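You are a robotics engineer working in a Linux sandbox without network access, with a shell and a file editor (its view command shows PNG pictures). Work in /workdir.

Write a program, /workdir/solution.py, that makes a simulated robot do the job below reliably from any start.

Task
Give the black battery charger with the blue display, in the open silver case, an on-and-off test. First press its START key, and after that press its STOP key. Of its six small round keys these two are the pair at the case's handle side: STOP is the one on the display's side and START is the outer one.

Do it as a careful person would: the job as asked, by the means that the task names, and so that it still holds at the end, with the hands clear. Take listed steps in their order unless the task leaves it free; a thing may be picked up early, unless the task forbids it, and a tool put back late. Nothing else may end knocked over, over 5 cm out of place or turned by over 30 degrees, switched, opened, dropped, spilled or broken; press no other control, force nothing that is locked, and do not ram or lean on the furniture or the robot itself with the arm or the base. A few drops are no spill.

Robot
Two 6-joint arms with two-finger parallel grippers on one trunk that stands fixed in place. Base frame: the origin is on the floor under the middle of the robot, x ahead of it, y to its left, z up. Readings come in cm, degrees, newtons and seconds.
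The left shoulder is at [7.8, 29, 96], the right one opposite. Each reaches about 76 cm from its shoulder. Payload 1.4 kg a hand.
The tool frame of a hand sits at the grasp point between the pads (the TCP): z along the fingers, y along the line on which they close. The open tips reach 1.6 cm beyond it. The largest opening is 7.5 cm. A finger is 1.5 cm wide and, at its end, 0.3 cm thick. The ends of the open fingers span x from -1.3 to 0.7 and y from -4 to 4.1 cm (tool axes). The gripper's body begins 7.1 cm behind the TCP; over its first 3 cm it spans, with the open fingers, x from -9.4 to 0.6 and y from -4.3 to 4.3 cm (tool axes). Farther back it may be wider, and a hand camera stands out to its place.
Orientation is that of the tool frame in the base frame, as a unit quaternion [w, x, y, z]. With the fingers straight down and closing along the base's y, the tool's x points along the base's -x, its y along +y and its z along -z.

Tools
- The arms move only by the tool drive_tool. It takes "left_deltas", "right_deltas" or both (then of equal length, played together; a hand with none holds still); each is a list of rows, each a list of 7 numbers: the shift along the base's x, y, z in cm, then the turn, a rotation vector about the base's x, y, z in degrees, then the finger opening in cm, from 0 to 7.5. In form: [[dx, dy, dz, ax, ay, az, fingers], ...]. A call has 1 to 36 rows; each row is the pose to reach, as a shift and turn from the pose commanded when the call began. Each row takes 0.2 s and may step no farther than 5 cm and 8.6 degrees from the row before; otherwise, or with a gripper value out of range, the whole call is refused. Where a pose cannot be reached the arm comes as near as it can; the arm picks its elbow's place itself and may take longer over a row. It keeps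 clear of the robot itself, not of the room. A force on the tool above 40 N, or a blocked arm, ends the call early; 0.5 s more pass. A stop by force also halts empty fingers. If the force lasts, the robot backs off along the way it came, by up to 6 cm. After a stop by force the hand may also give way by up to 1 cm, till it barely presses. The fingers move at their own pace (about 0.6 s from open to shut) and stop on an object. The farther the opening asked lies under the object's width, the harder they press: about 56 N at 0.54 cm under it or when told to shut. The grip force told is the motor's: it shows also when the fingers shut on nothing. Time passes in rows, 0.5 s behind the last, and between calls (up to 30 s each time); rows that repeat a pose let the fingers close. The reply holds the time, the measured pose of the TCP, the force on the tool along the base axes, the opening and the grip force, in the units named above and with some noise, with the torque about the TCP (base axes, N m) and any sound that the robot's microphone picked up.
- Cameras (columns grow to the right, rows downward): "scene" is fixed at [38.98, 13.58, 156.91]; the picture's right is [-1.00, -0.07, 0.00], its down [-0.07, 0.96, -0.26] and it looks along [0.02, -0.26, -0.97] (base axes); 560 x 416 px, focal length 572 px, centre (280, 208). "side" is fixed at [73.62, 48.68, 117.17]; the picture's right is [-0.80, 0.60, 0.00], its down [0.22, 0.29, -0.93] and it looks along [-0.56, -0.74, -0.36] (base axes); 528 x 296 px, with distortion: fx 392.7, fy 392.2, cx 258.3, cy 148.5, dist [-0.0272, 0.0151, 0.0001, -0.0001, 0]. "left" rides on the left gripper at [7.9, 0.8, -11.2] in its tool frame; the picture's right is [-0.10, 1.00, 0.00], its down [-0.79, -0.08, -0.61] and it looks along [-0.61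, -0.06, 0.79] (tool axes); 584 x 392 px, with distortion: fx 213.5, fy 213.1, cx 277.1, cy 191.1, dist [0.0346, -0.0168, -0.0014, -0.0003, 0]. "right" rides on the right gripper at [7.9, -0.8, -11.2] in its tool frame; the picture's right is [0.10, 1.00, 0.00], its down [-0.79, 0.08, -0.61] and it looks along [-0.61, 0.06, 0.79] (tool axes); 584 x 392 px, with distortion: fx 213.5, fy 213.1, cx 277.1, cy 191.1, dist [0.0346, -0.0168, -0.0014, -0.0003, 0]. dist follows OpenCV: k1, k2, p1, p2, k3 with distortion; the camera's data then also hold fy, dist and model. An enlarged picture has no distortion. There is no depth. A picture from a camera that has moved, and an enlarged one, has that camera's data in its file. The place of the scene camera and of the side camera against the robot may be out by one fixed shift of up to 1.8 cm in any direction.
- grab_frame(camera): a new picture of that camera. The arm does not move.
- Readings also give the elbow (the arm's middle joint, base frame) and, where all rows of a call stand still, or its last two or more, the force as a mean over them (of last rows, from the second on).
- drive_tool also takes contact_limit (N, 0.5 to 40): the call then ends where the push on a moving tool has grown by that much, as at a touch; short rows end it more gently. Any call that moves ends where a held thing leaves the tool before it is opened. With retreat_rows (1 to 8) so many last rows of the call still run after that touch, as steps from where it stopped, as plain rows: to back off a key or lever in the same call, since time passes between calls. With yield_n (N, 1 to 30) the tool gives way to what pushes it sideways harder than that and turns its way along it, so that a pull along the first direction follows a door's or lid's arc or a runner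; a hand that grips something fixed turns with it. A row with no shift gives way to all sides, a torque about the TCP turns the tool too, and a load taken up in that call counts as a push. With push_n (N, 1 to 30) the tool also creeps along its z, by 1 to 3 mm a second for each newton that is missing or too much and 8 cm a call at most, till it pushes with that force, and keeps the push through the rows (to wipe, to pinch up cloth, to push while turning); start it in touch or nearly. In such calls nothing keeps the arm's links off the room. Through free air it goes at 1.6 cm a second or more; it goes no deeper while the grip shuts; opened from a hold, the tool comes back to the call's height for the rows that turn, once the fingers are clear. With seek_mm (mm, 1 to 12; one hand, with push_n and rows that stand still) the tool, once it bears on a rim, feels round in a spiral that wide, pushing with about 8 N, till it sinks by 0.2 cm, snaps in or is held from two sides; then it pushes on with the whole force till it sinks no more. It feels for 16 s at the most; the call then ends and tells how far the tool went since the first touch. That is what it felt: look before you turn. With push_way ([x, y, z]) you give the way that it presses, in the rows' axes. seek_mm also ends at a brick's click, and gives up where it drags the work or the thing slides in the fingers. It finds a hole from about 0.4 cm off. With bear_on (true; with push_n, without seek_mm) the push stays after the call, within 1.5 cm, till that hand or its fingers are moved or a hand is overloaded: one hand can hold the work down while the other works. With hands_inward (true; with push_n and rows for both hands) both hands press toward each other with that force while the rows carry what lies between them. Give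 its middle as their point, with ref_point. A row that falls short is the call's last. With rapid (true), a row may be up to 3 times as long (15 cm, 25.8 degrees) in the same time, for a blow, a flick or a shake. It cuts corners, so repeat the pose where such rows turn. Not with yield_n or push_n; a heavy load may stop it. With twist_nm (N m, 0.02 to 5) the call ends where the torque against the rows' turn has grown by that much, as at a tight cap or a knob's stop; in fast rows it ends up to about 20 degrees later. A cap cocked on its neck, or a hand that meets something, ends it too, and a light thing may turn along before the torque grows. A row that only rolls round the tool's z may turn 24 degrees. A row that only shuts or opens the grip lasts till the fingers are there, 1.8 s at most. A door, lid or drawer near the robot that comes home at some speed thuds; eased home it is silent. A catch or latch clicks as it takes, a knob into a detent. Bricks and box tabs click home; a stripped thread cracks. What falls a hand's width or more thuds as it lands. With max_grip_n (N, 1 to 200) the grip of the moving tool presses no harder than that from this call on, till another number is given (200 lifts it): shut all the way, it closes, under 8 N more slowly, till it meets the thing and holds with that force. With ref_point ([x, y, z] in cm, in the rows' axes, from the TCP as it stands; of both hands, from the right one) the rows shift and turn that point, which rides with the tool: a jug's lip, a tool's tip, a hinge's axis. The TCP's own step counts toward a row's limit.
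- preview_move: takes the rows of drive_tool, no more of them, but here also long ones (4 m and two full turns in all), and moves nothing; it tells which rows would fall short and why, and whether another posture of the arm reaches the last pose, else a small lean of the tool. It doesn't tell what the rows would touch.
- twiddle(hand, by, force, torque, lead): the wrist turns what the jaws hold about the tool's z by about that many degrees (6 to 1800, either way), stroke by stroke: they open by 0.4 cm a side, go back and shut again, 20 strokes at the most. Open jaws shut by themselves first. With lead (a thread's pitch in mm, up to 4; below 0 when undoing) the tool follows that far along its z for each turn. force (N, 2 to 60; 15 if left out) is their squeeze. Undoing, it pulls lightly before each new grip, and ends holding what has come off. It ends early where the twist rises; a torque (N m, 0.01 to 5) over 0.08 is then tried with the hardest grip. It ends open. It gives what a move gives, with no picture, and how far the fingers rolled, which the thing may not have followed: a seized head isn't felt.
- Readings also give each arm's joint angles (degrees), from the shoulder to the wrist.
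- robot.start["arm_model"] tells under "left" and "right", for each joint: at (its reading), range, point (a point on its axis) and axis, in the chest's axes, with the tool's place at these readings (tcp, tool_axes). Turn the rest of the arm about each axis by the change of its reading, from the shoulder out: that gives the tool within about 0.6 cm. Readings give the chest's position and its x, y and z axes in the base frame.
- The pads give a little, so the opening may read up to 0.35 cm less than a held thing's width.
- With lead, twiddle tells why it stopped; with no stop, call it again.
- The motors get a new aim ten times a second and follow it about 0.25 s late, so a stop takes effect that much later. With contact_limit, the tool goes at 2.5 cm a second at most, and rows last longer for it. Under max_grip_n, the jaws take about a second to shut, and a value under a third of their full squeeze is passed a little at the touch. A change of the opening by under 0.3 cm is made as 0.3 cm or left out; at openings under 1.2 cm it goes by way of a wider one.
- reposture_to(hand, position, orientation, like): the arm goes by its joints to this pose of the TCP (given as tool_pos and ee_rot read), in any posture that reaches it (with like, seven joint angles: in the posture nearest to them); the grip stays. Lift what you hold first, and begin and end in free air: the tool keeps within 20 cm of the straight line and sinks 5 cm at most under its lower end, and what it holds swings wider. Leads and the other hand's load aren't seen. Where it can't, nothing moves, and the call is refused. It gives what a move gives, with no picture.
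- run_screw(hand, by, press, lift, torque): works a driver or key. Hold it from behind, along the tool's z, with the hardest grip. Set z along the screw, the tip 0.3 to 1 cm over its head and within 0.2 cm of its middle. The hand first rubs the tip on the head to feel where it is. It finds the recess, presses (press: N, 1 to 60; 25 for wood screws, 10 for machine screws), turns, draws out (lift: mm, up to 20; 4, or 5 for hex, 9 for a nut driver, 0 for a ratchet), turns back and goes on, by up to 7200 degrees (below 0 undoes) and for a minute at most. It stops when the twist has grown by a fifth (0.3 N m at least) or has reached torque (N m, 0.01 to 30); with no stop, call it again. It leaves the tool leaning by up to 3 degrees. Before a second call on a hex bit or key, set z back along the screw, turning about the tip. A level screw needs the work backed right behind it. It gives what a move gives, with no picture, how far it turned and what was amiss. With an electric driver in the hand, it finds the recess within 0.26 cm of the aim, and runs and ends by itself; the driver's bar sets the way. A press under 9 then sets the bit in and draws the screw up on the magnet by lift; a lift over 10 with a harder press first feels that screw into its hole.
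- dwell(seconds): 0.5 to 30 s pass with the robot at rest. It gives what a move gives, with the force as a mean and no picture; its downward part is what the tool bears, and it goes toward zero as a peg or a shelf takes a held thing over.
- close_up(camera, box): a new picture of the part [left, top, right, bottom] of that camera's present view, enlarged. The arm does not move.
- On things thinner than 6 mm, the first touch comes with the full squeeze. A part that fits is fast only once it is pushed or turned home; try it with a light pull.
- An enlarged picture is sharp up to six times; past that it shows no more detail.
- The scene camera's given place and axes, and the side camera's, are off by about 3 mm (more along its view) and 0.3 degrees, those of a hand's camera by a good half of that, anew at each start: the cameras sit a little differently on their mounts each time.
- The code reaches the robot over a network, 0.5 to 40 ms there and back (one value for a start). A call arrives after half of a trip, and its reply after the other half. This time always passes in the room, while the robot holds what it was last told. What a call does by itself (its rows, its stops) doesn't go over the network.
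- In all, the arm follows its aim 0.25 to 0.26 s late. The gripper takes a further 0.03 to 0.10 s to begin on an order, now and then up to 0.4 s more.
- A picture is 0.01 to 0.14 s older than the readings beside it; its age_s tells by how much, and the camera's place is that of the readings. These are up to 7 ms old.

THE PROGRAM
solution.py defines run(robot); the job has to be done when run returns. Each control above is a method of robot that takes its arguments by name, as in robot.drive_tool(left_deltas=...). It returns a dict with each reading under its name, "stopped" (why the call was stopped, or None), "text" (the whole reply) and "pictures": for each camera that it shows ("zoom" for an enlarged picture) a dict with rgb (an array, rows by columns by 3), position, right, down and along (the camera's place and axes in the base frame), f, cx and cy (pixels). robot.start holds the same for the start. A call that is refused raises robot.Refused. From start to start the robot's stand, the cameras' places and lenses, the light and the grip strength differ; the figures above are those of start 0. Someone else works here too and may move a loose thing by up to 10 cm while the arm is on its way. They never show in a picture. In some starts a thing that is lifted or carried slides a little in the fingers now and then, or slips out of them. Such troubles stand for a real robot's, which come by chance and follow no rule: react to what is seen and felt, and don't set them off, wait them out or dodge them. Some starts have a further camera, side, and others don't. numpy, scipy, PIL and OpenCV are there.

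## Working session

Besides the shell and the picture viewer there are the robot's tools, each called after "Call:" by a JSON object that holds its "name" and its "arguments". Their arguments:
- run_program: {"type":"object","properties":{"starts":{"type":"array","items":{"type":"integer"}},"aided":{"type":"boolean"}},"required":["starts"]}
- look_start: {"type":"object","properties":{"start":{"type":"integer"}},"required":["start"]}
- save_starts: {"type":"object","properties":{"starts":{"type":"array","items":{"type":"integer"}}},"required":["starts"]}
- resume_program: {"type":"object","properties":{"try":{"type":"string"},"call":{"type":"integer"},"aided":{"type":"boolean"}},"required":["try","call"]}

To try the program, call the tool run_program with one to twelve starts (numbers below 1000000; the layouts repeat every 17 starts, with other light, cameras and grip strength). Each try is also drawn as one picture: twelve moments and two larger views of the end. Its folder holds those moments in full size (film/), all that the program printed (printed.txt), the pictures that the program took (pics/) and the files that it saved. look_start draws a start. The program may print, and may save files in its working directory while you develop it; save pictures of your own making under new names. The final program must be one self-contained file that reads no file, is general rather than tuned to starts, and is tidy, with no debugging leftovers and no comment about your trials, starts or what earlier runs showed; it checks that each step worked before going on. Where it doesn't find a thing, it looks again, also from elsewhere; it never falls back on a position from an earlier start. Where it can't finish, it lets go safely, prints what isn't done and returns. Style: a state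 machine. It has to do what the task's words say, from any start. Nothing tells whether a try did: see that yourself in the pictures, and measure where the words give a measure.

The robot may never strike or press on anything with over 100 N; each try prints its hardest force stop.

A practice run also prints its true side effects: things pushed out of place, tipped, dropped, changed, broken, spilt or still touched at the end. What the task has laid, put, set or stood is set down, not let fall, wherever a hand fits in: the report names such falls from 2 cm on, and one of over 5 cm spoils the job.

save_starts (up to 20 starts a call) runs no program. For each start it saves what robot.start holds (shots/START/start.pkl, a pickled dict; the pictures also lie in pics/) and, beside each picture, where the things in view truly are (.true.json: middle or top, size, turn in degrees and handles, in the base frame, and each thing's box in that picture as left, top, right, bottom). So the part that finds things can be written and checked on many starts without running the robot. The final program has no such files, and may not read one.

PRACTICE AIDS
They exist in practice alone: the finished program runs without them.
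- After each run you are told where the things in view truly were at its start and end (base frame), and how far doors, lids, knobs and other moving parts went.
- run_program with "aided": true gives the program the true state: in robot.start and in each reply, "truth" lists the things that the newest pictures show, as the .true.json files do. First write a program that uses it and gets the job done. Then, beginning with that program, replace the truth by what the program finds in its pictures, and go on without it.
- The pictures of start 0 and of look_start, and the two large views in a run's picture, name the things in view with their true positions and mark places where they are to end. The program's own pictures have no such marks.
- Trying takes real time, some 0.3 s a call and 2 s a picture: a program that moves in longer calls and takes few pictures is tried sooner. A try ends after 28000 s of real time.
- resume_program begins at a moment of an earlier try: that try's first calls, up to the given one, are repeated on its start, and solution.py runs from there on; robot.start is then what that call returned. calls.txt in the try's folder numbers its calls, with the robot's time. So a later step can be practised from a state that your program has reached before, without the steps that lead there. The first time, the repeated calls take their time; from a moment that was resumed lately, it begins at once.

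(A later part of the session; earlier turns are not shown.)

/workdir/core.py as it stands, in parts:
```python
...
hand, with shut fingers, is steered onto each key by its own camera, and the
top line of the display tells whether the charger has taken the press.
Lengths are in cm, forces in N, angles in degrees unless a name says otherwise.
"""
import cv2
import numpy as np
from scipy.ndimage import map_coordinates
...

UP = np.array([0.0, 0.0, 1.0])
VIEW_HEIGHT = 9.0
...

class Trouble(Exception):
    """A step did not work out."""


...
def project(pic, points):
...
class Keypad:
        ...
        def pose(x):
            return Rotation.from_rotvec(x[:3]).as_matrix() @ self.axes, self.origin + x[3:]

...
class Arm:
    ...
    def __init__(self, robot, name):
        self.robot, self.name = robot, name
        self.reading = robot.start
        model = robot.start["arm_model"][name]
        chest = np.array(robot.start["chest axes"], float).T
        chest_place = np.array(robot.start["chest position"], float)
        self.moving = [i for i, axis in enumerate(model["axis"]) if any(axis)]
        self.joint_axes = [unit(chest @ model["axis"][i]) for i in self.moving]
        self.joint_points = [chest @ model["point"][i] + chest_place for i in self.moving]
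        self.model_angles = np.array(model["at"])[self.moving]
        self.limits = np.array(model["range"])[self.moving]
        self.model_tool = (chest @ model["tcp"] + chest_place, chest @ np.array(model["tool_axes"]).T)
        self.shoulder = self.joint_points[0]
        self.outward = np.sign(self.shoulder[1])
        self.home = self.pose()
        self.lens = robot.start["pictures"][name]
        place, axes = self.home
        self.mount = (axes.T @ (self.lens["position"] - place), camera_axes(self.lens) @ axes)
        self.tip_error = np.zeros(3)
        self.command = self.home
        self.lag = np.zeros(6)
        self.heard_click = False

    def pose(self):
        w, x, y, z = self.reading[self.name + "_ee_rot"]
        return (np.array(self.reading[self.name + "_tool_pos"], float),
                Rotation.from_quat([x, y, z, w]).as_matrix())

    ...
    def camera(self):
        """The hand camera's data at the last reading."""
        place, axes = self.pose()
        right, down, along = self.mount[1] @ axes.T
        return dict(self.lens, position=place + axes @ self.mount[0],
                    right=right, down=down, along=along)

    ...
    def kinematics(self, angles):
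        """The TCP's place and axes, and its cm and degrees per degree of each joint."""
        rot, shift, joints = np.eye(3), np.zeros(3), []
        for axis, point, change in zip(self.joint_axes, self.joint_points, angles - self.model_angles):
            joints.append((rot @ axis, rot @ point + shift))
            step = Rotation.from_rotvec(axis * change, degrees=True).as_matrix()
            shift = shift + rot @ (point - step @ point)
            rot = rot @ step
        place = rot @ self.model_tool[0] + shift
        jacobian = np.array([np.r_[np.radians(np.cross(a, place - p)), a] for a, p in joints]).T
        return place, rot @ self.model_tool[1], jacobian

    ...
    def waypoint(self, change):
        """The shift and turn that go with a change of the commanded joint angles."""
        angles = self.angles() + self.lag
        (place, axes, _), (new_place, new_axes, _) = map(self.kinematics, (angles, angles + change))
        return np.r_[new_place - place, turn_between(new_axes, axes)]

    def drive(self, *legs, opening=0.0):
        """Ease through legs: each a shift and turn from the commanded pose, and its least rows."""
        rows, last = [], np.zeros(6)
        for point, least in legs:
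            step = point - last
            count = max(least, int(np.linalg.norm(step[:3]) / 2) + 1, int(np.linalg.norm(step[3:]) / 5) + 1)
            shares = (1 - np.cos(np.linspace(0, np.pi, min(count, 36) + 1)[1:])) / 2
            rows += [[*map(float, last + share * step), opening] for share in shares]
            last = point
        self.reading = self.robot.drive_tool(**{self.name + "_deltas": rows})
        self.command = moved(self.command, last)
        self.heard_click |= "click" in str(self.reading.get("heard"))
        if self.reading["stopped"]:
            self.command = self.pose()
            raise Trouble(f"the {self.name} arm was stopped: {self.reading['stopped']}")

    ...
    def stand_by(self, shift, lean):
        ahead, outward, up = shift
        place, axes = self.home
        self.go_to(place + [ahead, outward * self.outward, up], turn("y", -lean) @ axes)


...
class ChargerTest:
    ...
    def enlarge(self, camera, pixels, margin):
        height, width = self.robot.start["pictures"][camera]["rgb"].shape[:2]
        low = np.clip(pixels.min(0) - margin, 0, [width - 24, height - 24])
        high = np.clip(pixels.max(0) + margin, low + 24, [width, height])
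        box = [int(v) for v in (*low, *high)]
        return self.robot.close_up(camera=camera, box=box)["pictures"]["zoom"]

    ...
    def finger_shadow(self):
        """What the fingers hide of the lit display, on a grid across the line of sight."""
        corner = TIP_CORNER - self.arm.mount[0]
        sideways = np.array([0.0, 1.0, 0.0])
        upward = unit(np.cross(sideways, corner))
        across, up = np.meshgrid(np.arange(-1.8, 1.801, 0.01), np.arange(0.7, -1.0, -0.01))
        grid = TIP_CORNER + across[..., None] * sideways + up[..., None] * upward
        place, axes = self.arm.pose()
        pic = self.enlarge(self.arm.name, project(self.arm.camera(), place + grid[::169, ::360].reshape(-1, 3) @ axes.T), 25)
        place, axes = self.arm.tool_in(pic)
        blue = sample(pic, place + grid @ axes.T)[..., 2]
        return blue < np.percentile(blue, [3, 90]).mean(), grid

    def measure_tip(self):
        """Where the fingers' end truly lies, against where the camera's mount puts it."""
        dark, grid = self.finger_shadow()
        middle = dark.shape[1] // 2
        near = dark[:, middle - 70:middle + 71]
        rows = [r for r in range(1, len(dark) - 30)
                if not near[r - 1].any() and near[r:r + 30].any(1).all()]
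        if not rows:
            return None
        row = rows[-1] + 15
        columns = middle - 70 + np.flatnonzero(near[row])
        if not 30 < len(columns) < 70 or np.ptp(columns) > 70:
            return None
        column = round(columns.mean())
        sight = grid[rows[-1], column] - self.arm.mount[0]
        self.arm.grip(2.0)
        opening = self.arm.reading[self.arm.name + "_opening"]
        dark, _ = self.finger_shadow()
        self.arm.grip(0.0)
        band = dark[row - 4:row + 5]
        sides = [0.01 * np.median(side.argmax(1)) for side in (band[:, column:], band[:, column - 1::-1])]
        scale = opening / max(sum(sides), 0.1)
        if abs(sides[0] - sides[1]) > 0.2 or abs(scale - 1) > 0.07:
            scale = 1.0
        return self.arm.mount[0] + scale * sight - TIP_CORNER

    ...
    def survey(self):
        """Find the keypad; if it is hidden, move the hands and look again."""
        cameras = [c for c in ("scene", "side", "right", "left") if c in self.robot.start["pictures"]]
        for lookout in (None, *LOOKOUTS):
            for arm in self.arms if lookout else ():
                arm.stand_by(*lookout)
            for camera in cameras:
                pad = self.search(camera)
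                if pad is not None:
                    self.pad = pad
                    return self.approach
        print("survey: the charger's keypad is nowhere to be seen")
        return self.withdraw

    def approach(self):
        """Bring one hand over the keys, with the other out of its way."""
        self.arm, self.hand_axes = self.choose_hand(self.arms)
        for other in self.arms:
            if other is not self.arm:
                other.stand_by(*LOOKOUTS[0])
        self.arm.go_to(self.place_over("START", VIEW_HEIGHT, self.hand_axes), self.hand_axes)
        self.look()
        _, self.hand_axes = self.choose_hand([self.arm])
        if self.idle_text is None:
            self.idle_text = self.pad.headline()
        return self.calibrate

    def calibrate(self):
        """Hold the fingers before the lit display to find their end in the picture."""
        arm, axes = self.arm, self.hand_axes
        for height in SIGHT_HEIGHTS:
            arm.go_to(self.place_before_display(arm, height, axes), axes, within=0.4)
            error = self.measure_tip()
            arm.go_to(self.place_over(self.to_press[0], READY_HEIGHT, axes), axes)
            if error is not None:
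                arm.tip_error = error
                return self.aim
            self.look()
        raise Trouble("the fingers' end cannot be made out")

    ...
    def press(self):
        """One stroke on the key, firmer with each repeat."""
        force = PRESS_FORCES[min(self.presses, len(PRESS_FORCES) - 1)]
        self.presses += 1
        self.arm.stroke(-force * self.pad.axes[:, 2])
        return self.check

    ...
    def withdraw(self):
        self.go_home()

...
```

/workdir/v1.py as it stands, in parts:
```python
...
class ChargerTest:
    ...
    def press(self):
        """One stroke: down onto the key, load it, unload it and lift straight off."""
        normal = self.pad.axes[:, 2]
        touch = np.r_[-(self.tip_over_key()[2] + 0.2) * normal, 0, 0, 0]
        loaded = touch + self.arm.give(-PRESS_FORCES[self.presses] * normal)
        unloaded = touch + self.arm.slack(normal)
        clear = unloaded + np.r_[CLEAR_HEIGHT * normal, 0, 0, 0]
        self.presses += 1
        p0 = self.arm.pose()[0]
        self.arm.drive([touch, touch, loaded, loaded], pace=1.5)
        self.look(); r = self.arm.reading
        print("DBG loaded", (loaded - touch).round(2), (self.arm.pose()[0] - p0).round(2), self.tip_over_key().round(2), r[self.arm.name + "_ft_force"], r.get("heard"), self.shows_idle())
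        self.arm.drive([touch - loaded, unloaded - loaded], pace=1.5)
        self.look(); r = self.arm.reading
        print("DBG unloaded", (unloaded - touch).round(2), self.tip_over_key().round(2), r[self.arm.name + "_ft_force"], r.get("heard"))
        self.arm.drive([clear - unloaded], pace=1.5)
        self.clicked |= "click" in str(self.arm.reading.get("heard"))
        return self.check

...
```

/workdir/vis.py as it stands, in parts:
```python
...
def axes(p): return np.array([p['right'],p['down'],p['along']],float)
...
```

```bash
cd /workdir && python - <<'EOF'
s=open('core.py').read()
s=s.replace('''                arm.tip_error = error
                return self.aim
''','''                arm.tip_error = error
                return self.check if self.presses else self.aim
''')
s=s.replace("PRESS_FORCES[min(self.presses, len(PRESS_FORCES) - 1)]","PRESS_FORCES[self.presses]")
s=s.replace('''        place, axes = self.arm.pose()
        pic = self.enlarge(self.arm.name, project(self.arm.camera(), place + grid[::169, ::360].reshape(-1, 3) @ axes.T), 25)
''','''        place, axes = self.arm.pose()
        pixels = project(self.arm.camera(), place + grid.reshape(-1, 3) @ axes.T)
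        pic = self.enlarge(self.arm.name, pixels, 25)
''')
s=s.replace('''        """Where the fingers' end truly lies, against where the camera's mount puts it."""
''','''        """Where the fingers' end truly lies, against where the camera's mount puts it.

        The shut fingers' outline gives the line of sight, and the gap between
        the slightly opened fingers gives the distance along it.
        """
''')
s=s.replace('''            count = max(least, int(np.linalg.norm(step[:3]) / 2) + 1, int(np.linalg.norm(step[3:]) / 5) + 1)
            shares = (1 - np.cos(np.linspace(0, np.pi, min(count, 36) + 1)[1:])) / 2
''','''            count = max(least, np.linalg.norm(step[:3]) / 2, np.linalg.norm(step[3:]) / 5)
            shares = (1 - np.cos(np.linspace(0, np.pi, min(int(np.ceil(count)), 36) + 1)[1:])) / 2
''')
s=s.replace('''        self.model_tool = (chest @ model["tcp"] + chest_place, chest @ np.array(model["tool_axes"]).T)
''','''        self.model_tool = (chest @ model["tcp"] + chest_place,
                           chest @ np.array(model["tool_axes"]).T)
''')
s=s.replace('''        for axis, point, change in zip(self.joint_axes, self.joint_points, angles - self.model_angles):
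''','''        changes = angles - self.model_angles
        for axis, point, change in zip(self.joint_axes, self.joint_points, changes):
''')
s=s.replace('''        (place, axes, _), (new_place, new_axes, _) = map(self.kinematics, (angles, angles + change))
''','''        place, axes, _ = self.kinematics(angles)
        new_place, new_axes, _ = self.kinematics(angles + change)
''')
s=s.replace('''        sides = [0.01 * np.median(side.argmax(1)) for side in (band[:, column:], band[:, column - 1::-1])]
''','''        halves = band[:, column:], band[:, column - 1::-1]
        sides = [0.01 * np.median(half.argmax(1)) for half in halves]
''')
s=s.replace('''        cameras = [c for c in ("scene", "side", "right", "left") if c in self.robot.start["pictures"]]
''','''        cameras = [c for c in CAMERAS if c in self.robot.start["pictures"]]
''')
a=s.index("UP = np.array"); b=s.index("class Trouble")
s=s[:a]+'''# Heights of the fingers' end over the keypad.
VIEW_HEIGHT = 9.0
SIGHT_HEIGHTS = (6.0, 5.0, 7.0)
READY_HEIGHT = 6.0
CLEAR_HEIGHT = 3.5
HOVER_HEIGHT = 0.8
OVERTRAVEL = 0.3

AIM_TOLERANCE = 0.18
TOUCH_TOLERANCE = 0.33
PRESS_FORCES = (5.0, 7.0, 10.0)
SAME_TEXT = 0.7
MAX_TOUCHES = 8
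MAX_RECOVERIES = 4

CAMERAS = ("scene", "side", "right", "left")
# Shifts of the hands (ahead, outward, up) and their lean: out of the way, and for further looks.
ASIDE = ((-3, 14, 0), 8)
LOOKOUTS = (ASIDE, ((8, 10, 0), 15), ((8, -1, 0), 15), ((8, 22, 0), 15))

UP = np.array([0.0, 0.0, 1.0])


'''+s[b:]
s=s.replace("other.stand_by(*LOOKOUTS[0])","other.stand_by(*ASIDE)")
s=s.replace('''top line of the display tells whether the charger has taken the press.
Lengths''','''top line of the display tells whether the charger has taken the press.

States: survey, approach, calibrate, then aim, touch, press and check for each
key, and withdraw. A step that fails leads through recover back to survey.
Lengths''')
open('core.py','w').write(s)
EOF
cp core.py solution.py && python -c "import solution" && (python -m pyflakes solution.py 2>/dev/null; awk 'length>100{print FILENAME": "FNR": "length}' solution.py; grep -n "DBG\|open(\|pickle" solution.py; sed -n 1,75p solution.py; echo ...; sed -n '/^class Arm/,$p' solution.py)
```

```text
"""On-and-off test of the battery charger: press START, then STOP.

The keypad is located from the blue display and the rings of the six keys. One
hand, with shut fingers, is steered onto each key by its own camera, and the
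top line of the display tells whether the charger has taken the press.

States: survey, approach, calibrate, then aim, touch, press and check for each
key, and withdraw. A step that fails leads through recover back to survey.
Lengths are in cm, forces in N, angles in degrees unless a name says otherwise.
"""
import cv2
import numpy as np
from scipy.ndimage import map_coordinates
from scipy.optimize import least_squares
from scipy.spatial.transform import Rotation

# Keypad frame: origin on top of START, x along the rows of keys away from the
# case's handle, y toward the display, z up.
KEYS = np.array([[x, y, 0.0] for x in (0.0, 3.1, 6.2) for y in (0.0, 2.0)])
KEY_PLACE = {"START": KEYS[0], "STOP": KEYS[1]}
RING_RADIUS = 0.56
DISPLAY = np.array([[-0.91, 3.88, -0.02], [7.11, 3.88, -0.02],
                    [7.11, 7.18, 0.90], [-0.91, 7.18, 0.90]])

# Tool frame: the middle of the shut fingers' flat end, and the corner of it
# that stands out in the hand camera's picture.
TIP = np.array([-0.1, 0.0, 1.55])
TIP_CORNER = np.array([0.42, 0.0, 1.5])
TIP_HALF_THICKNESS = 0.2

# The six joints: stiffness in N m per radian, the angle by which friction makes
# each trail its command in a slow move, and the most by which it can hold one back.
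# Fine moves use the base, the shoulder and the wrist only.
JOINT_STIFFNESS = np.array([80.0, 80.0, 80.0, 10.0, 10.0, 10.0])
JOINT_LAG = np.array([0.2, 0.75, 0.5, 0.3, 0.15, 0.2])
MOST_LAG = np.array([0.3, 1.1, 1.1, 0.7, 0.4, 0.4])
STEERING = [0, 1, 3]
SHOULDER = 1

# Room kept to the joints' ends. A nearly straight elbow makes the arm unsteady.
JOINT_MARGIN = np.array([15.0, 15.0, 48.0, 15.0, 15.0, 15.0])

# Heights of the fingers' end over the keypad.
VIEW_HEIGHT = 9.0
SIGHT_HEIGHTS = (6.0, 5.0, 7.0)
READY_HEIGHT = 6.0
CLEAR_HEIGHT = 3.5
HOVER_HEIGHT = 0.8
OVERTRAVEL = 0.3

AIM_TOLERANCE = 0.18
TOUCH_TOLERANCE = 0.33
PRESS_FORCES = (5.0, 7.0, 10.0)
SAME_TEXT = 0.7
MAX_TOUCHES = 8
MAX_RECOVERIES = 4

CAMERAS = ("scene", "side", "right", "left")
# Shifts of the hands (ahead, outward, up) and their lean: out of the way, and for further looks.
ASIDE = ((-3, 14, 0), 8)
LOOKOUTS = (ASIDE, ((8, 10, 0), 15), ((8, -1, 0), 15), ((8, 22, 0), 15))

UP = np.array([0.0, 0.0, 1.0])


class Trouble(Exception):
    """A step did not work out."""


def unit(v):
    return v / np.linalg.norm(v)


def turn(axis, degrees):
    return Rotation.from_euler(axis, degrees, degrees=True).as_matrix()
...
class Arm:
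    """One arm: its kinematics, its camera's mount and its moves."""

    def __init__(self, robot, name):
        self.robot, self.name = robot, name
        self.reading = robot.start
        model = robot.start["arm_model"][name]
        chest = np.array(robot.start["chest axes"], float).T
        chest_place = np.array(robot.start["chest position"], float)
        self.moving = [i for i, axis in enumerate(model["axis"]) if any(axis)]
        self.joint_axes = [unit(chest @ model["axis"][i]) for i in self.moving]
        self.joint_points = [chest @ model["point"][i] + chest_place for i in self.moving]
        self.model_angles = np.array(model["at"])[self.moving]
        self.limits = np.array(model["range"])[self.moving]
        self.model_tool = (chest @ model["tcp"] + chest_place,
                           chest @ np.array(model["tool_axes"]).T)
        self.shoulder = self.joint_points[0]
        self.outward = np.sign(self.shoulder[1])
        self.home = self.pose()
        self.lens = robot.start["pictures"][name]
        place, axes = self.home
        self.mount = (axes.T @ (self.lens["position"] - place), camera_axes(self.lens) @ axes)
        self.tip_error = np.zeros(3)
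        self.command = self.home
        self.lag = np.zeros(6)
        self.heard_click = False

    def pose(self):
        w, x, y, z = self.reading[self.name + "_ee_rot"]
        return (np.array(self.reading[self.name + "_tool_pos"], float),
                Rotation.from_quat([x, y, z, w]).as_matrix())

    def angles(self):
        return np.array(self.reading[self.name + "_joint angles"], float)[self.moving]

    def camera(self):
        """The hand camera's data at the last reading."""
        place, axes = self.pose()
        right, down, along = self.mount[1] @ axes.T
        return dict(self.lens, position=place + axes @ self.mount[0],
                    right=right, down=down, along=along)

    def tool_in(self, pic):
        """The tool's pose that goes with a picture of the hand camera."""
        axes = camera_axes(pic).T @ self.mount[1]
        return pic["position"] - axes @ self.mount[0], axes

    def tip_in(self, pic):
        """The lowest edge of the shut fingers' end, as that picture would show it."""
        place, axes = self.tool_in(pic)
        edge = np.array([0, -np.sign(axes[2, 1]) * TIP_HALF_THICKNESS, 0])
        return place + axes @ (TIP + edge + self.tip_error)

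    def kinematics(self, angles):
        """The TCP's place and axes, and its cm and degrees per degree of each joint."""
        rot, shift, joints = np.eye(3), np.zeros(3), []
        changes = angles - self.model_angles
        for axis, point, change in zip(self.joint_axes, self.joint_points, changes):
            joints.append((rot @ axis, rot @ point + shift))
            step = Rotation.from_rotvec(axis * change, degrees=True).as_matrix()
            shift = shift + rot @ (point - step @ point)
            rot = rot @ step
        place = rot @ self.model_tool[0] + shift
        jacobian = np.array([np.r_[np.radians(np.cross(a, place - p)), a] for a, p in joints]).T
        return place, rot @ self.model_tool[1], jacobian

    def reaches(self, place, axes):
        """Whether the pose is reached with every joint well off its ends."""
        def misfit(angles):
            at, at_axes, _ = self.kinematics(angles)
            return np.r_[at - place, turn_between(at_axes, axes)]

        low, high = self.limits[:, 0] + JOINT_MARGIN, self.limits[:, 1] - JOINT_MARGIN
        best = least_squares(misfit, np.clip(self.angles(), low + 1, high - 1),
                             jac=lambda angles: self.kinematics(angles)[2],
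                             bounds=(low, high), max_nfev=30)
        return np.abs(best.fun).max() < 0.05

    def tip_rates(self):
        """The cm that the fingers' end goes per degree of each joint."""
        _, axes, jacobian = self.kinematics(self.angles())
        return jacobian[:3] + np.cross(np.radians(jacobian[3:].T), axes @ TIP).T

    def turns_for(self, shift):
        """The turns of the steering joints that shift the fingers' end so."""
        turns = np.zeros(6)
        turns[STEERING] = np.linalg.solve(self.tip_rates()[:, STEERING], shift)
        return turns

    def give(self, force):
        """How far the joints' command must lie beyond a held tip to press with this force."""
        torques = np.degrees(self.tip_rates().T @ force) / 100
        return np.degrees(torques / JOINT_STIFFNESS)

    def measure_lag(self):
        """Take how far the joints trail their command, with the hand in free air."""
        place, axes = self.pose()
        jacobian = self.kinematics(self.angles())[2]
        trail = np.r_[self.command[0] - place, turn_between(self.command[1], axes)]
        self.lag = np.clip(np.linalg.lstsq(jacobian, trail, rcond=None)[0], -MOST_LAG, MOST_LAG)
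        self.command = moved((place, axes), jacobian @ self.lag)

    def slack(self, turns):
        """The command that friction swallows before the joints turn this way."""
        share = np.minimum(np.abs(turns) / (0.3 * JOINT_LAG), 1)
        return share * (JOINT_LAG * np.sign(turns) - self.lag)

    def waypoint(self, change):
        """The shift and turn that go with a change of the commanded joint angles."""
        angles = self.angles() + self.lag
        place, axes, _ = self.kinematics(angles)
        new_place, new_axes, _ = self.kinematics(angles + change)
        return np.r_[new_place - place, turn_between(new_axes, axes)]

    def drive(self, *legs, opening=0.0):
        """Ease through legs: each a shift and turn from the commanded pose, and its least rows."""
        rows, last = [], np.zeros(6)
        for point, least in legs:
            step = point - last
            count = max(least, np.linalg.norm(step[:3]) / 2, np.linalg.norm(step[3:]) / 5)
            shares = (1 - np.cos(np.linspace(0, np.pi, min(int(np.ceil(count)), 36) + 1)[1:])) / 2
            rows += [[*map(float, last + share * step), opening] for share in shares]
            last = point
        self.reading = self.robot.drive_tool(**{self.name + "_deltas": rows})
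        self.command = moved(self.command, last)
        self.heard_click |= "click" in str(self.reading.get("heard"))
        if self.reading["stopped"]:
            self.command = self.pose()
            raise Trouble(f"the {self.name} arm was stopped: {self.reading['stopped']}")

    def nudge(self, shift, sink=0.0):
        """A slow fine move of the fingers' end; the shoulder then sinks a little farther."""
        self.measure_lag()
        turns = self.turns_for(shift)
        if shift @ UP < 0.5:
            # The shoulder's slack is wide, so it turns back only for a real lift.
            turns[SHOULDER] = max(turns[SHOULDER], 0)
        turns[SHOULDER] += self.turns_for(-sink * UP)[SHOULDER]
        self.drive((self.waypoint(turns + self.slack(turns)), 7))

    def stroke(self, force):
        """Load what the fingers' end touches with a force, then unload it and draw back."""
        self.measure_lag()
        give, outward = self.give(force), self.turns_for(-CLEAR_HEIGHT * unit(force))
        loaded = self.waypoint(give + self.slack(give))
        unloaded = self.waypoint(self.slack(outward))
        clear = self.waypoint(self.slack(outward) + outward)
        self.drive((loaded, 8))
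        self.drive((unloaded - loaded, 4), (clear - loaded, 5))

    def grip(self, opening):
        self.drive((np.zeros(6), 5), opening=opening)

    def go_to(self, place, axes, within=1.5):
        for _ in range(4):
            at, at_axes = self.pose()
            way = np.r_[place - at, turn_between(axes, at_axes)]
            if np.linalg.norm(way[:3]) < within and np.linalg.norm(way[3:]) < 3:
                return
            self.drive((way, 6))
        if np.linalg.norm(place - self.pose()[0]) > 2.5:
            raise Trouble(f"the {self.name} hand does not get to its place")

    def rise_to(self, height):
        lift = height - self.pose()[0][2]
        if lift > 1:
            self.nudge(lift * UP)

    def stand_by(self, shift, lean):
        ahead, outward, up = shift
        place, axes = self.home
        self.go_to(place + [ahead, outward * self.outward, up], turn("y", -lean) @ axes)


# --------------------------------------------------------------------- job

class ChargerTest:
    """The state machine. Each state returns the next one, or None at the end."""

    def __init__(self, robot):
        self.robot = robot
        self.arms = [Arm(robot, "right"), Arm(robot, "left")]
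        self.arm = None
        self.hand_axes = None
        self.pad = None
        self.idle_text = None
        self.to_press = ["START", "STOP"]
        self.unconfirmed = []
        self.touches = 0
        self.presses = 0
        self.recoveries = 0

    def run(self):
        state = self.survey
        while state is not None:
            try:
                state = state()
            except (Trouble, self.robot.Refused, ValueError, cv2.error) as trouble:
                print(f"{state.__name__}: {trouble}")
                self.recoveries += 1
                if state == self.withdraw:
                    state = None
                else:
                    state = self.recover if self.recoveries <= MAX_RECOVERIES else self.withdraw
        self.report()

    # -- looking

    def enlarge(self, camera, pixels, margin):
        height, width = self.robot.start["pictures"][camera]["rgb"].shape[:2]
        low = np.clip(pixels.min(0) - margin, 0, [width - 24, height - 24])
        high = np.clip(pixels.max(0) + margin, low + 24, [width, height])
        box = [int(v) for v in (*low, *high)]
        return self.robot.close_up(camera=camera, box=box)["pictures"]["zoom"]

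    def search(self, camera):
        """Seek the keypad in a camera's whole view."""
        pic = self.robot.grab_frame(camera=camera)["pictures"][camera]
        for hull in blue_patches(pic):
            pixels = hull.reshape(-1, 2)
            pad = find_keypad(self.enlarge(camera, pixels, 0.8 * np.ptp(pixels, axis=0).max() + 8))
            if pad is not None and pad.rings >= 3:
                return pad
        return None

    def look(self):
        """Measure the keypad anew with the working hand's camera."""
        pixels = project(self.arm.camera(), self.pad.to_base(np.r_[KEYS, DISPLAY]))
        pad = find_keypad(self.enlarge(self.arm.name, pixels, 24)) or self.search(self.arm.name)
        if pad is None:
            raise Trouble("the hand camera does not show the keypad")
        self.pad = pad

    def tip_over_key(self):
        return self.pad.to_keypad(self.arm.tip_in(self.pad.pic)) - KEY_PLACE[self.to_press[0]]

    def shows_idle(self):
        return likeness(self.pad.headline(), self.idle_text) > SAME_TEXT

    def finger_shadow(self):
        """What the fingers hide of the lit display, on a grid across the line of sight."""
        corner = TIP_CORNER - self.arm.mount[0]
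        sideways = np.array([0.0, 1.0, 0.0])
        upward = unit(np.cross(sideways, corner))
        across, up = np.meshgrid(np.arange(-1.8, 1.801, 0.01), np.arange(0.7, -1.0, -0.01))
        grid = TIP_CORNER + across[..., None] * sideways + up[..., None] * upward
        place, axes = self.arm.pose()
        pixels = project(self.arm.camera(), place + grid.reshape(-1, 3) @ axes.T)
        pic = self.enlarge(self.arm.name, pixels, 25)
        place, axes = self.arm.tool_in(pic)
        blue = sample(pic, place + grid @ axes.T)[..., 2]
        return blue < np.percentile(blue, [3, 90]).mean(), grid

    def measure_tip(self):
        """Where the fingers' end truly lies, against where the camera's mount puts it.

        The shut fingers' outline gives the line of sight, and the gap between
        the slightly opened fingers gives the distance along it.
        """
        dark, grid = self.finger_shadow()
        middle = dark.shape[1] // 2
        near = dark[:, middle - 70:middle + 71]
        rows = [r for r in range(1, len(dark) - 30)
                if not near[r - 1].any() and near[r:r + 30].any(1).all()]
        if not rows:
            return None
        row = rows[-1] + 15
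        columns = middle - 70 + np.flatnonzero(near[row])
        if not 30 < len(columns) < 70 or np.ptp(columns) > 70:
            return None
        column = round(columns.mean())
        sight = grid[rows[-1], column] - self.arm.mount[0]
        self.arm.grip(2.0)
        opening = self.arm.reading[self.arm.name + "_opening"]
        dark, _ = self.finger_shadow()
        self.arm.grip(0.0)
        band = dark[row - 4:row + 5]
        halves = band[:, column:], band[:, column - 1::-1]
        sides = [0.01 * np.median(half.argmax(1)) for half in halves]
        scale = opening / max(sum(sides), 0.1)
        if abs(sides[0] - sides[1]) > 0.2 or abs(scale - 1) > 0.07:
            scale = 1.0
        return self.arm.mount[0] + scale * sight - TIP_CORNER

    # -- planning

    def place_over(self, key, height, axes):
        """The TCP's place for the fingers' end at a height over a key."""
        return self.pad.to_base(KEY_PLACE[key]) + height * UP - axes @ TIP

    def place_before_display(self, arm, height, axes):
        """The TCP's place at which the hand camera sees the display behind the fingers' end."""
        sight = axes @ unit(TIP_CORNER - arm.mount[0])
        return self.pad.to_base(DISPLAY.mean(0)) + sight * height / sight[2] - axes @ TIP_CORNER

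    def choose_hand(self, arms):
        """The hand and its axes: as upright as reach allows, the camera over the display."""
        toward_display = self.pad.axes[:, 1]
        for arm in sorted(arms, key=lambda a: a.shoulder @ toward_display):
            radial = self.pad.to_base(KEYS[:2].mean(0)) - arm.shoulder
            heading = turn("z", np.degrees(np.arctan2(radial[1], radial[0])))
            roll = turn("z", -90 * np.sign(np.cross(radial, toward_display)[2]))
            for lean in range(14, 43, 2):
                axes = heading @ turn("y", -lean) @ roll @ np.diag([-1.0, 1.0, -1.0])
                places = [self.place_before_display(arm, SIGHT_HEIGHTS[0], axes),
                          self.place_over("START", VIEW_HEIGHT, axes),
                          *(self.place_over(key, 0, axes) for key in KEY_PLACE)]
                if all(arm.reaches(place, axes) for place in places):
                    return arm, axes
        raise Trouble("the keys are out of reach")

    # -- states

    def survey(self):
        """Find the keypad; if it is hidden, move the hands and look again."""
        cameras = [c for c in CAMERAS if c in self.robot.start["pictures"]]
        for lookout in (None, *LOOKOUTS):
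            for arm in self.arms if lookout else ():
                arm.stand_by(*lookout)
            for camera in cameras:
                pad = self.search(camera)
                if pad is not None:
                    self.pad = pad
                    return self.approach
        print("survey: the charger's keypad is nowhere to be seen")
        return self.withdraw

    def approach(self):
        """Bring one hand over the keys, with the other out of its way."""
        self.arm, self.hand_axes = self.choose_hand(self.arms)
        for other in self.arms:
            if other is not self.arm:
                other.stand_by(*ASIDE)
        self.arm.go_to(self.place_over("START", VIEW_HEIGHT, self.hand_axes), self.hand_axes)
        self.look()
        _, self.hand_axes = self.choose_hand([self.arm])
        if self.idle_text is None:
            self.idle_text = self.pad.headline()
        return self.calibrate

    def calibrate(self):
        """Hold the fingers before the lit display to find their end in the picture."""
        arm, axes = self.arm, self.hand_axes
        for height in SIGHT_HEIGHTS:
            arm.go_to(self.place_before_display(arm, height, axes), axes, within=0.4)
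            error = self.measure_tip()
            arm.go_to(self.place_over(self.to_press[0], READY_HEIGHT, axes), axes)
            if error is not None:
                arm.tip_error = error
                return self.check if self.presses else self.aim
            self.look()
        raise Trouble("the fingers' end cannot be made out")

    def aim(self):
        """Sink step by step to just above the key, correcting by the hand camera."""
        for step in range(20):
            self.look()
            tip = self.tip_over_key()
            miss = np.hypot(*tip[:2])
            if miss > 4:
                raise Trouble("the keypad is no longer under the hand")
            safe = min(HOVER_HEIGHT + 2 * miss, CLEAR_HEIGHT)
            if miss < AIM_TOLERANCE * (1 + step / 15) and tip[2] < safe + 0.4:
                return self.touch
            if tip[2] < 0.5 * safe:
                self.arm.nudge((safe + 0.5 - tip[2]) * UP)
            else:
                height = min(max(safe, 0.5 * tip[2]), tip[2])
                self.arm.nudge(self.pad.axes @ (height * UP - tip))
        raise Trouble(f"the fingers do not settle over {self.to_press[0]}")

    def touch(self):
        """Set the fingers' end lightly on the key, and see that it rests on its middle."""
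        if self.touches == MAX_TOUCHES:
            print(f"touch: the fingers do not land on {self.to_press[0]}")
            return self.withdraw
        self.touches += 1
        for _ in range(2):
            self.arm.nudge(-self.pad.axes @ self.tip_over_key(), sink=OVERTRAVEL)
            self.look()
            tip = self.tip_over_key()
            if np.hypot(*tip[:2]) > TOUCH_TOLERANCE * (1 + self.touches / 20):
                self.arm.nudge(2.5 * UP)
                return self.aim
            if tip[2] < 0.2:
                break
        return self.press

    def press(self):
        """One stroke on the key, firmer with each repeat."""
        force = PRESS_FORCES[self.presses]
        self.presses += 1
        self.arm.stroke(-force * self.pad.axes[:, 2])
        return self.check

    def check(self):
        """START takes the display off its idle line, and STOP brings that line back."""
        key = self.to_press[0]
        self.look()
        if self.shows_idle() != (key == "STOP"):
            if self.presses < len(PRESS_FORCES):
                return self.aim
            if not self.arm.heard_click:
                return self.withdraw
            self.unconfirmed.append(key)
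        self.to_press.pop(0)
        self.touches, self.presses, self.arm.heard_click = 0, 0, False
        return self.aim if self.to_press else self.withdraw

    def recover(self):
        """Get clear of the case and start over from a fresh look."""
        self.go_home()
        return self.survey

    def withdraw(self):
        self.go_home()

    def go_home(self):
        if self.arm is not None:
            self.arm.rise_to(self.pad.origin[2] + VIEW_HEIGHT)
            self.arm.go_to(*self.arm.home)

    def report(self):
        for key in self.to_press:
            print(f"Not done: {key} has not been pressed.")
        for key in self.unconfirmed:
            print(f"Not confirmed: {key} clicked, but the display did not answer as expected.")
        if not self.to_press and not self.unconfirmed:
            print("Done: START and then STOP were pressed, and the display answered to both.")


def run(robot):
    ChargerTest(robot).run()
```

```bash
cd /workdir && cmp core.py solution.py && wc -l solution.py && cat solution.py | sed -n 1,330p
```

```text
682 solution.py
"""On-and-off test of the battery charger: press START, then STOP.

The keypad is located from the blue display and the rings of the six keys. One
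hand, with shut fingers, is steered onto each key by its own camera, and the
top line of the display tells whether the charger has taken the press.

States: survey, approach, calibrate, then aim, touch, press and check for each
key, and withdraw. A step that fails leads through recover back to survey.
Lengths are in cm, forces in N, angles in degrees unless a name says otherwise.
"""
import cv2
import numpy as np
from scipy.ndimage import map_coordinates
from scipy.optimize import least_squares
from scipy.spatial.transform import Rotation

# Keypad frame: origin on top of START, x along the rows of keys away from the
# case's handle, y toward the display, z up.
KEYS = np.array([[x, y, 0.0] for x in (0.0, 3.1, 6.2) for y in (0.0, 2.0)])
KEY_PLACE = {"START": KEYS[0], "STOP": KEYS[1]}
RING_RADIUS = 0.56
DISPLAY = np.array([[-0.91, 3.88, -0.02], [7.11, 3.88, -0.02],
                    [7.11, 7.18, 0.90], [-0.91, 7.18, 0.90]])

# Tool frame: the middle of the shut fingers' flat end, and the corner of it
# that stands out in the hand camera's picture.
TIP = np.array([-0.1, 0.0, 1.55])
TIP_CORNER = np.array([0.42, 0.0, 1.5])
TIP_HALF_THICKNESS = 0.2

# The six joints: stiffness in N m per radian, the angle by which friction makes
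# each trail its command in a slow move, and the most by which it can hold one back.
# Fine moves use the base, the shoulder and the wrist only.
JOINT_STIFFNESS = np.array([80.0, 80.0, 80.0, 10.0, 10.0, 10.0])
JOINT_LAG = np.array([0.2, 0.75, 0.5, 0.3, 0.15, 0.2])
MOST_LAG = np.array([0.3, 1.1, 1.1, 0.7, 0.4, 0.4])
STEERING = [0, 1, 3]
SHOULDER = 1

# Room kept to the joints' ends. A nearly straight elbow makes the arm unsteady.
JOINT_MARGIN = np.array([15.0, 15.0, 48.0, 15.0, 15.0, 15.0])

# Heights of the fingers' end over the keypad.
VIEW_HEIGHT = 9.0
SIGHT_HEIGHTS = (6.0, 5.0, 7.0)
READY_HEIGHT = 6.0
CLEAR_HEIGHT = 3.5
HOVER_HEIGHT = 0.8
OVERTRAVEL = 0.3

AIM_TOLERANCE = 0.18
TOUCH_TOLERANCE = 0.33
PRESS_FORCES = (5.0, 7.0, 10.0)
SAME_TEXT = 0.7
MAX_TOUCHES = 8
MAX_RECOVERIES = 4

CAMERAS = ("scene", "side", "right", "left")
# Shifts of the hands (ahead, outward, up) and their lean: out of the way, and for further looks.
ASIDE = ((-3, 14, 0), 8)
LOOKOUTS = (ASIDE, ((8, 10, 0), 15), ((8, -1, 0), 15), ((8, 22, 0), 15))

UP = np.array([0.0, 0.0, 1.0])


class Trouble(Exception):
    """A step did not work out."""


def unit(v):
    return v / np.linalg.norm(v)


def turn(axis, degrees):
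    return Rotation.from_euler(axis, degrees, degrees=True).as_matrix()


def turn_between(target, present):
    return Rotation.from_matrix(target @ present.T).as_rotvec(degrees=True)


def moved(pose, way):
    """A place and axes after a shift and a turn."""
    return pose[0] + way[:3], Rotation.from_rotvec(way[3:], degrees=True).as_matrix() @ pose[1]


# ---------------------------------------------------------------- pictures

def camera_axes(pic):
    return np.array([pic["right"], pic["down"], pic["along"]], float)


def project(pic, points):
    c = (np.asarray(points, float) - pic["position"]) @ camera_axes(pic).T
    x, y = c[..., 0] / c[..., 2], c[..., 1] / c[..., 2]
    if pic.get("dist") is not None:
        k1, k2, p1, p2, k3 = pic["dist"]
        r2 = x * x + y * y
        gain = 1 + r2 * (k1 + r2 * (k2 + r2 * k3))
        x, y = (x * gain + 2 * p1 * x * y + p2 * (r2 + 2 * x * x),
                y * gain + 2 * p2 * x * y + p1 * (r2 + 2 * y * y))
    return np.stack([pic["cx"] + pic["f"] * x,
                     pic["cy"] + pic.get("fy", pic["f"]) * y], -1)


def sample(pic, points):
    """The picture's colours at a grid of points in space."""
    uv = project(pic, points).astype(np.float32)
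    return cv2.remap(pic["rgb"].astype(np.float32), uv[..., 0], uv[..., 1],
                     cv2.INTER_LINEAR, borderMode=cv2.BORDER_REPLICATE)


def lit_blue(rgb):
    return (rgb[..., 2] - rgb[..., 0] > 60) & (rgb[..., 2] > 150)


def blue_patches(pic):
    """Outlines of the largest bright blue patches, the largest first."""
    smooth = cv2.GaussianBlur(pic["rgb"], (0, 0), 0.8).astype(np.float32)
    outlines, _ = cv2.findContours(lit_blue(smooth).astype(np.uint8),
                                   cv2.RETR_EXTERNAL, cv2.CHAIN_APPROX_NONE)
    outlines = sorted(outlines, key=cv2.contourArea, reverse=True)[:4]
    return [cv2.convexHull(o) for o in outlines if cv2.contourArea(o) > 60]


def sharp_corners(pic, hull):
    """The four corners of a blue patch, from lines fitted to its edges."""
    if len(hull) < 4:
        return None
    quad = cv2.approxPolyN(hull, 4).reshape(-1, 2).astype(np.float32)
    if cv2.contourArea(quad, True) > 0:
        quad = quad[::-1]
    light = pic["rgb"][..., 1:].astype(np.float32).sum(2)
    across = np.arange(-8, 4.01, 0.25)
    lines = []
    for a, b in zip(quad, np.roll(quad, -1, 0)):
        outward = unit(np.array([a[1] - b[1], b[0] - a[0]]))
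        along = a + np.linspace(0.1, 0.9, 30)[:, None] * (b - a)
        grid = along[:, None] + across[None, :, None] * outward
        values = map_coordinates(light, [grid[..., 1], grid[..., 0]], order=1, mode="nearest")
        fall = cv2.GaussianBlur(-np.gradient(values, axis=1), (19, 1), 3)
        edge = along + across[fall.argmax(1)][:, None] * outward
        dx, dy, x, y = cv2.fitLine(edge.astype(np.float32), cv2.DIST_HUBER, 0.5, 0.01, 0.01).ravel()
        lines.append([dy, -dx, dx * y - dy * x])
    corners = np.cross(np.roll(lines, 1, 0), lines).astype(float)
    if np.abs(corners[:, 2]).min() < 0.1:
        return None
    return corners[:, :2] / corners[:, 2:]


class Keypad:
    """The keypad's pose in the base frame, as one picture shows it."""

    def __init__(self, pic, axes, origin):
        self.pic, self.axes, self.origin = pic, axes, origin
        self.rings = 0

    def to_base(self, points):
        return np.asarray(points) @ self.axes.T + self.origin

    def to_keypad(self, point):
        return self.axes.T @ (point - self.origin)

    def fit(self, points, pixels, level_within):
        """Fit the pose to model points seen at pixels; gives the misfit in pixels."""
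        def pose(x):
            return Rotation.from_rotvec(x[:3]).as_matrix() @ self.axes, self.origin + x[3:]

        def misfit(x):
            axes, origin = pose(x)
            return np.r_[(project(self.pic, points @ axes.T + origin) - pixels).ravel(),
                         np.degrees(axes[:2, 2]) / level_within]

        best = least_squares(misfit, np.zeros(6), x_scale=[0.05] * 3 + [1] * 3, max_nfev=30)
        self.axes, self.origin = pose(best.x)
        return np.sqrt(np.mean(best.fun[:-2] ** 2))

    def find_ring(self, key, reach):
        """The pixel of a key's middle, sought near its expected place, or None."""
        per_cm, half = 40, 28
        steps = np.arange(-half, half + 1) / per_cm
        off_ring = np.hypot(*np.meshgrid(steps, steps)) - RING_RADIUS
        ring = np.exp(-0.5 * (off_ring / 0.04) ** 2).astype(np.float32)
        band = (np.abs(off_ring) < 0.12).astype(np.float32)
        spare = round(reach * per_cm)
        steps = np.arange(-half - spare, half + spare + 1) / per_cm
        x, y = np.meshgrid(steps, steps)
        patch = sample(self.pic, self.to_base(key + np.dstack([x, y, 0 * x]))).mean(2)
        score = cv2.matchTemplate(patch, ring, cv2.TM_CCOEFF_NORMED, mask=band)
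        score = np.nan_to_num(score, posinf=0, neginf=0)
        row, col = np.unravel_index(score.argmax(), score.shape)
        if score[row, col] < 0.62 or min(row, col) == 0 or max(row, col) == 2 * spare:
            return None
        peak = [(a - c) / min(2 * (a - 2 * b + c), -1e-6)
                for a, b, c in (score[row, col - 1:col + 2], score[row - 1:row + 2, col])]
        shift = (np.array([col, row]) + peak - spare) / per_cm
        return project(self.pic, self.to_base(key + np.r_[shift, 0]))

    def headline(self):
        """The display's top line, straightened."""
        right, down = np.meshgrid(np.linspace(0.02, 0.98, 160), np.linspace(0.04, 0.22, 14))
        points = (DISPLAY[3] + right[..., None] * (DISPLAY[2] - DISPLAY[3])
                  + down[..., None] * (DISPLAY[0] - DISPLAY[3]))
        text = sample(self.pic, self.to_base(points))[..., :2].sum(2)
        return cv2.GaussianBlur(text, (0, 0), 0.8)


def keypad_at(pic, corners):
    """The keypad whose display has these corners, if key rings bear it out."""
    rays = np.c_[(corners - [pic["cx"], pic["cy"]]) / pic["f"], np.ones(4)] @ camera_axes(pic)
    if rays[:, 2].max() > -0.1:
        return None
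    level = rays / -rays[:, 2:]
    edge = level[1] - level[0]
    drop = (DISPLAY[1, 0] - DISPLAY[0, 0]) / np.linalg.norm(edge)
    axes = turn("z", np.degrees(np.arctan2(edge[1], edge[0])))
    pad = Keypad(pic, axes, pic["position"] + drop * level[0] - axes @ DISPLAY[0])
    size = np.linalg.norm(corners[2] - corners[0])
    if pad.fit(DISPLAY, corners, 1.0) > 0.04 * size:
        return None
    for reach in (0.9, 0.25):
        found = [(key, pad.find_ring(key, reach)) for key in KEYS]
        found = [(key, pixel) for key, pixel in found if pixel is not None]
        if len(found) < 2:
            return None
        keys, pixels = zip(*found)
        misfit = pad.fit(np.r_[DISPLAY, keys], np.r_[corners, pixels], 5.0)
    pad.rings = len(found)
    return pad if misfit < 0.005 * size else None


def find_keypad(pic):
    """The keypad in an enlarged picture, or None."""
    for hull in blue_patches(pic):
        corners = sharp_corners(pic, hull)
        for first in range(4 if corners is not None else 0):
            pad = keypad_at(pic, np.roll(corners, first, 0))
            if pad is not None:
                return pad
    return None


def likeness(text, other):
    """How alike two headlines are: near 1 for the same words."""
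    return float(cv2.matchTemplate(text, other[1:-1, 3:-3], cv2.TM_CCOEFF_NORMED).max())


# -------------------------------------------------------------------- arms

class Arm:
    """One arm: its kinematics, its camera's mount and its moves."""

    def __init__(self, robot, name):
        self.robot, self.name = robot, name
        self.reading = robot.start
        model = robot.start["arm_model"][name]
        chest = np.array(robot.start["chest axes"], float).T
        chest_place = np.array(robot.start["chest position"], float)
        self.moving = [i for i, axis in enumerate(model["axis"]) if any(axis)]
        self.joint_axes = [unit(chest @ model["axis"][i]) for i in self.moving]
        self.joint_points = [chest @ model["point"][i] + chest_place for i in self.moving]
        self.model_angles = np.array(model["at"])[self.moving]
        self.limits = np.array(model["range"])[self.moving]
        self.model_tool = (chest @ model["tcp"] + chest_place,
                           chest @ np.array(model["tool_axes"]).T)
        self.shoulder = self.joint_points[0]
        self.outward = np.sign(self.shoulder[1])
        self.home = self.pose()
        self.lens = robot.start["pictures"][name]
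        place, axes = self.home
        self.mount = (axes.T @ (self.lens["position"] - place), camera_axes(self.lens) @ axes)
        self.tip_error = np.zeros(3)
        self.command = self.home
        self.lag = np.zeros(6)
        self.heard_click = False

    def pose(self):
        w, x, y, z = self.reading[self.name + "_ee_rot"]
        return (np.array(self.reading[self.name + "_tool_pos"], float),
                Rotation.from_quat([x, y, z, w]).as_matrix())

    def angles(self):
        return np.array(self.reading[self.name + "_joint angles"], float)[self.moving]

    def camera(self):
        """The hand camera's data at the last reading."""
        place, axes = self.pose()
        right, down, along = self.mount[1] @ axes.T
        return dict(self.lens, position=place + axes @ self.mount[0],
                    right=right, down=down, along=along)

    def tool_in(self, pic):
        """The tool's pose that goes with a picture of the hand camera."""
        axes = camera_axes(pic).T @ self.mount[1]
        return pic["position"] - axes @ self.mount[0], axes

    def tip_in(self, pic):
        """The lowest edge of the shut fingers' end, as that picture would show it."""
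        place, axes = self.tool_in(pic)
        edge = np.array([0, -np.sign(axes[2, 1]) * TIP_HALF_THICKNESS, 0])
        return place + axes @ (TIP + edge + self.tip_error)

    def kinematics(self, angles):
        """The TCP's place and axes, and its cm and degrees per degree of each joint."""
        rot, shift, joints = np.eye(3), np.zeros(3), []
        changes = angles - self.model_angles
        for axis, point, change in zip(self.joint_axes, self.joint_points, changes):
            joints.append((rot @ axis, rot @ point + shift))
            step = Rotation.from_rotvec(axis * change, degrees=True).as_matrix()
            shift = shift + rot @ (point - step @ point)
            rot = rot @ step
        place = rot @ self.model_tool[0] + shift
        jacobian = np.array([np.r_[np.radians(np.cross(a, place - p)), a] for a, p in joints]).T
        return place, rot @ self.model_tool[1], jacobian

    def reaches(self, place, axes):
        """Whether the pose is reached with every joint well off its ends."""
        def misfit(angles):
            at, at_axes, _ = self.kinematics(angles)
            return np.r_[at - place, turn_between(at_axes, axes)]

        low, high = self.limits[:, 0] + JOINT_MARGIN, self.limits[:, 1] - JOINT_MARGIN
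        best = least_squares(misfit, np.clip(self.angles(), low + 1, high - 1),
                             jac=lambda angles: self.kinematics(angles)[2],
                             bounds=(low, high), max_nfev=30)
        return np.abs(best.fun).max() < 0.05

    def tip_rates(self):
        """The cm that the fingers' end goes per degree of each joint."""
        _, axes, jacobian = self.kinematics(self.angles())
```

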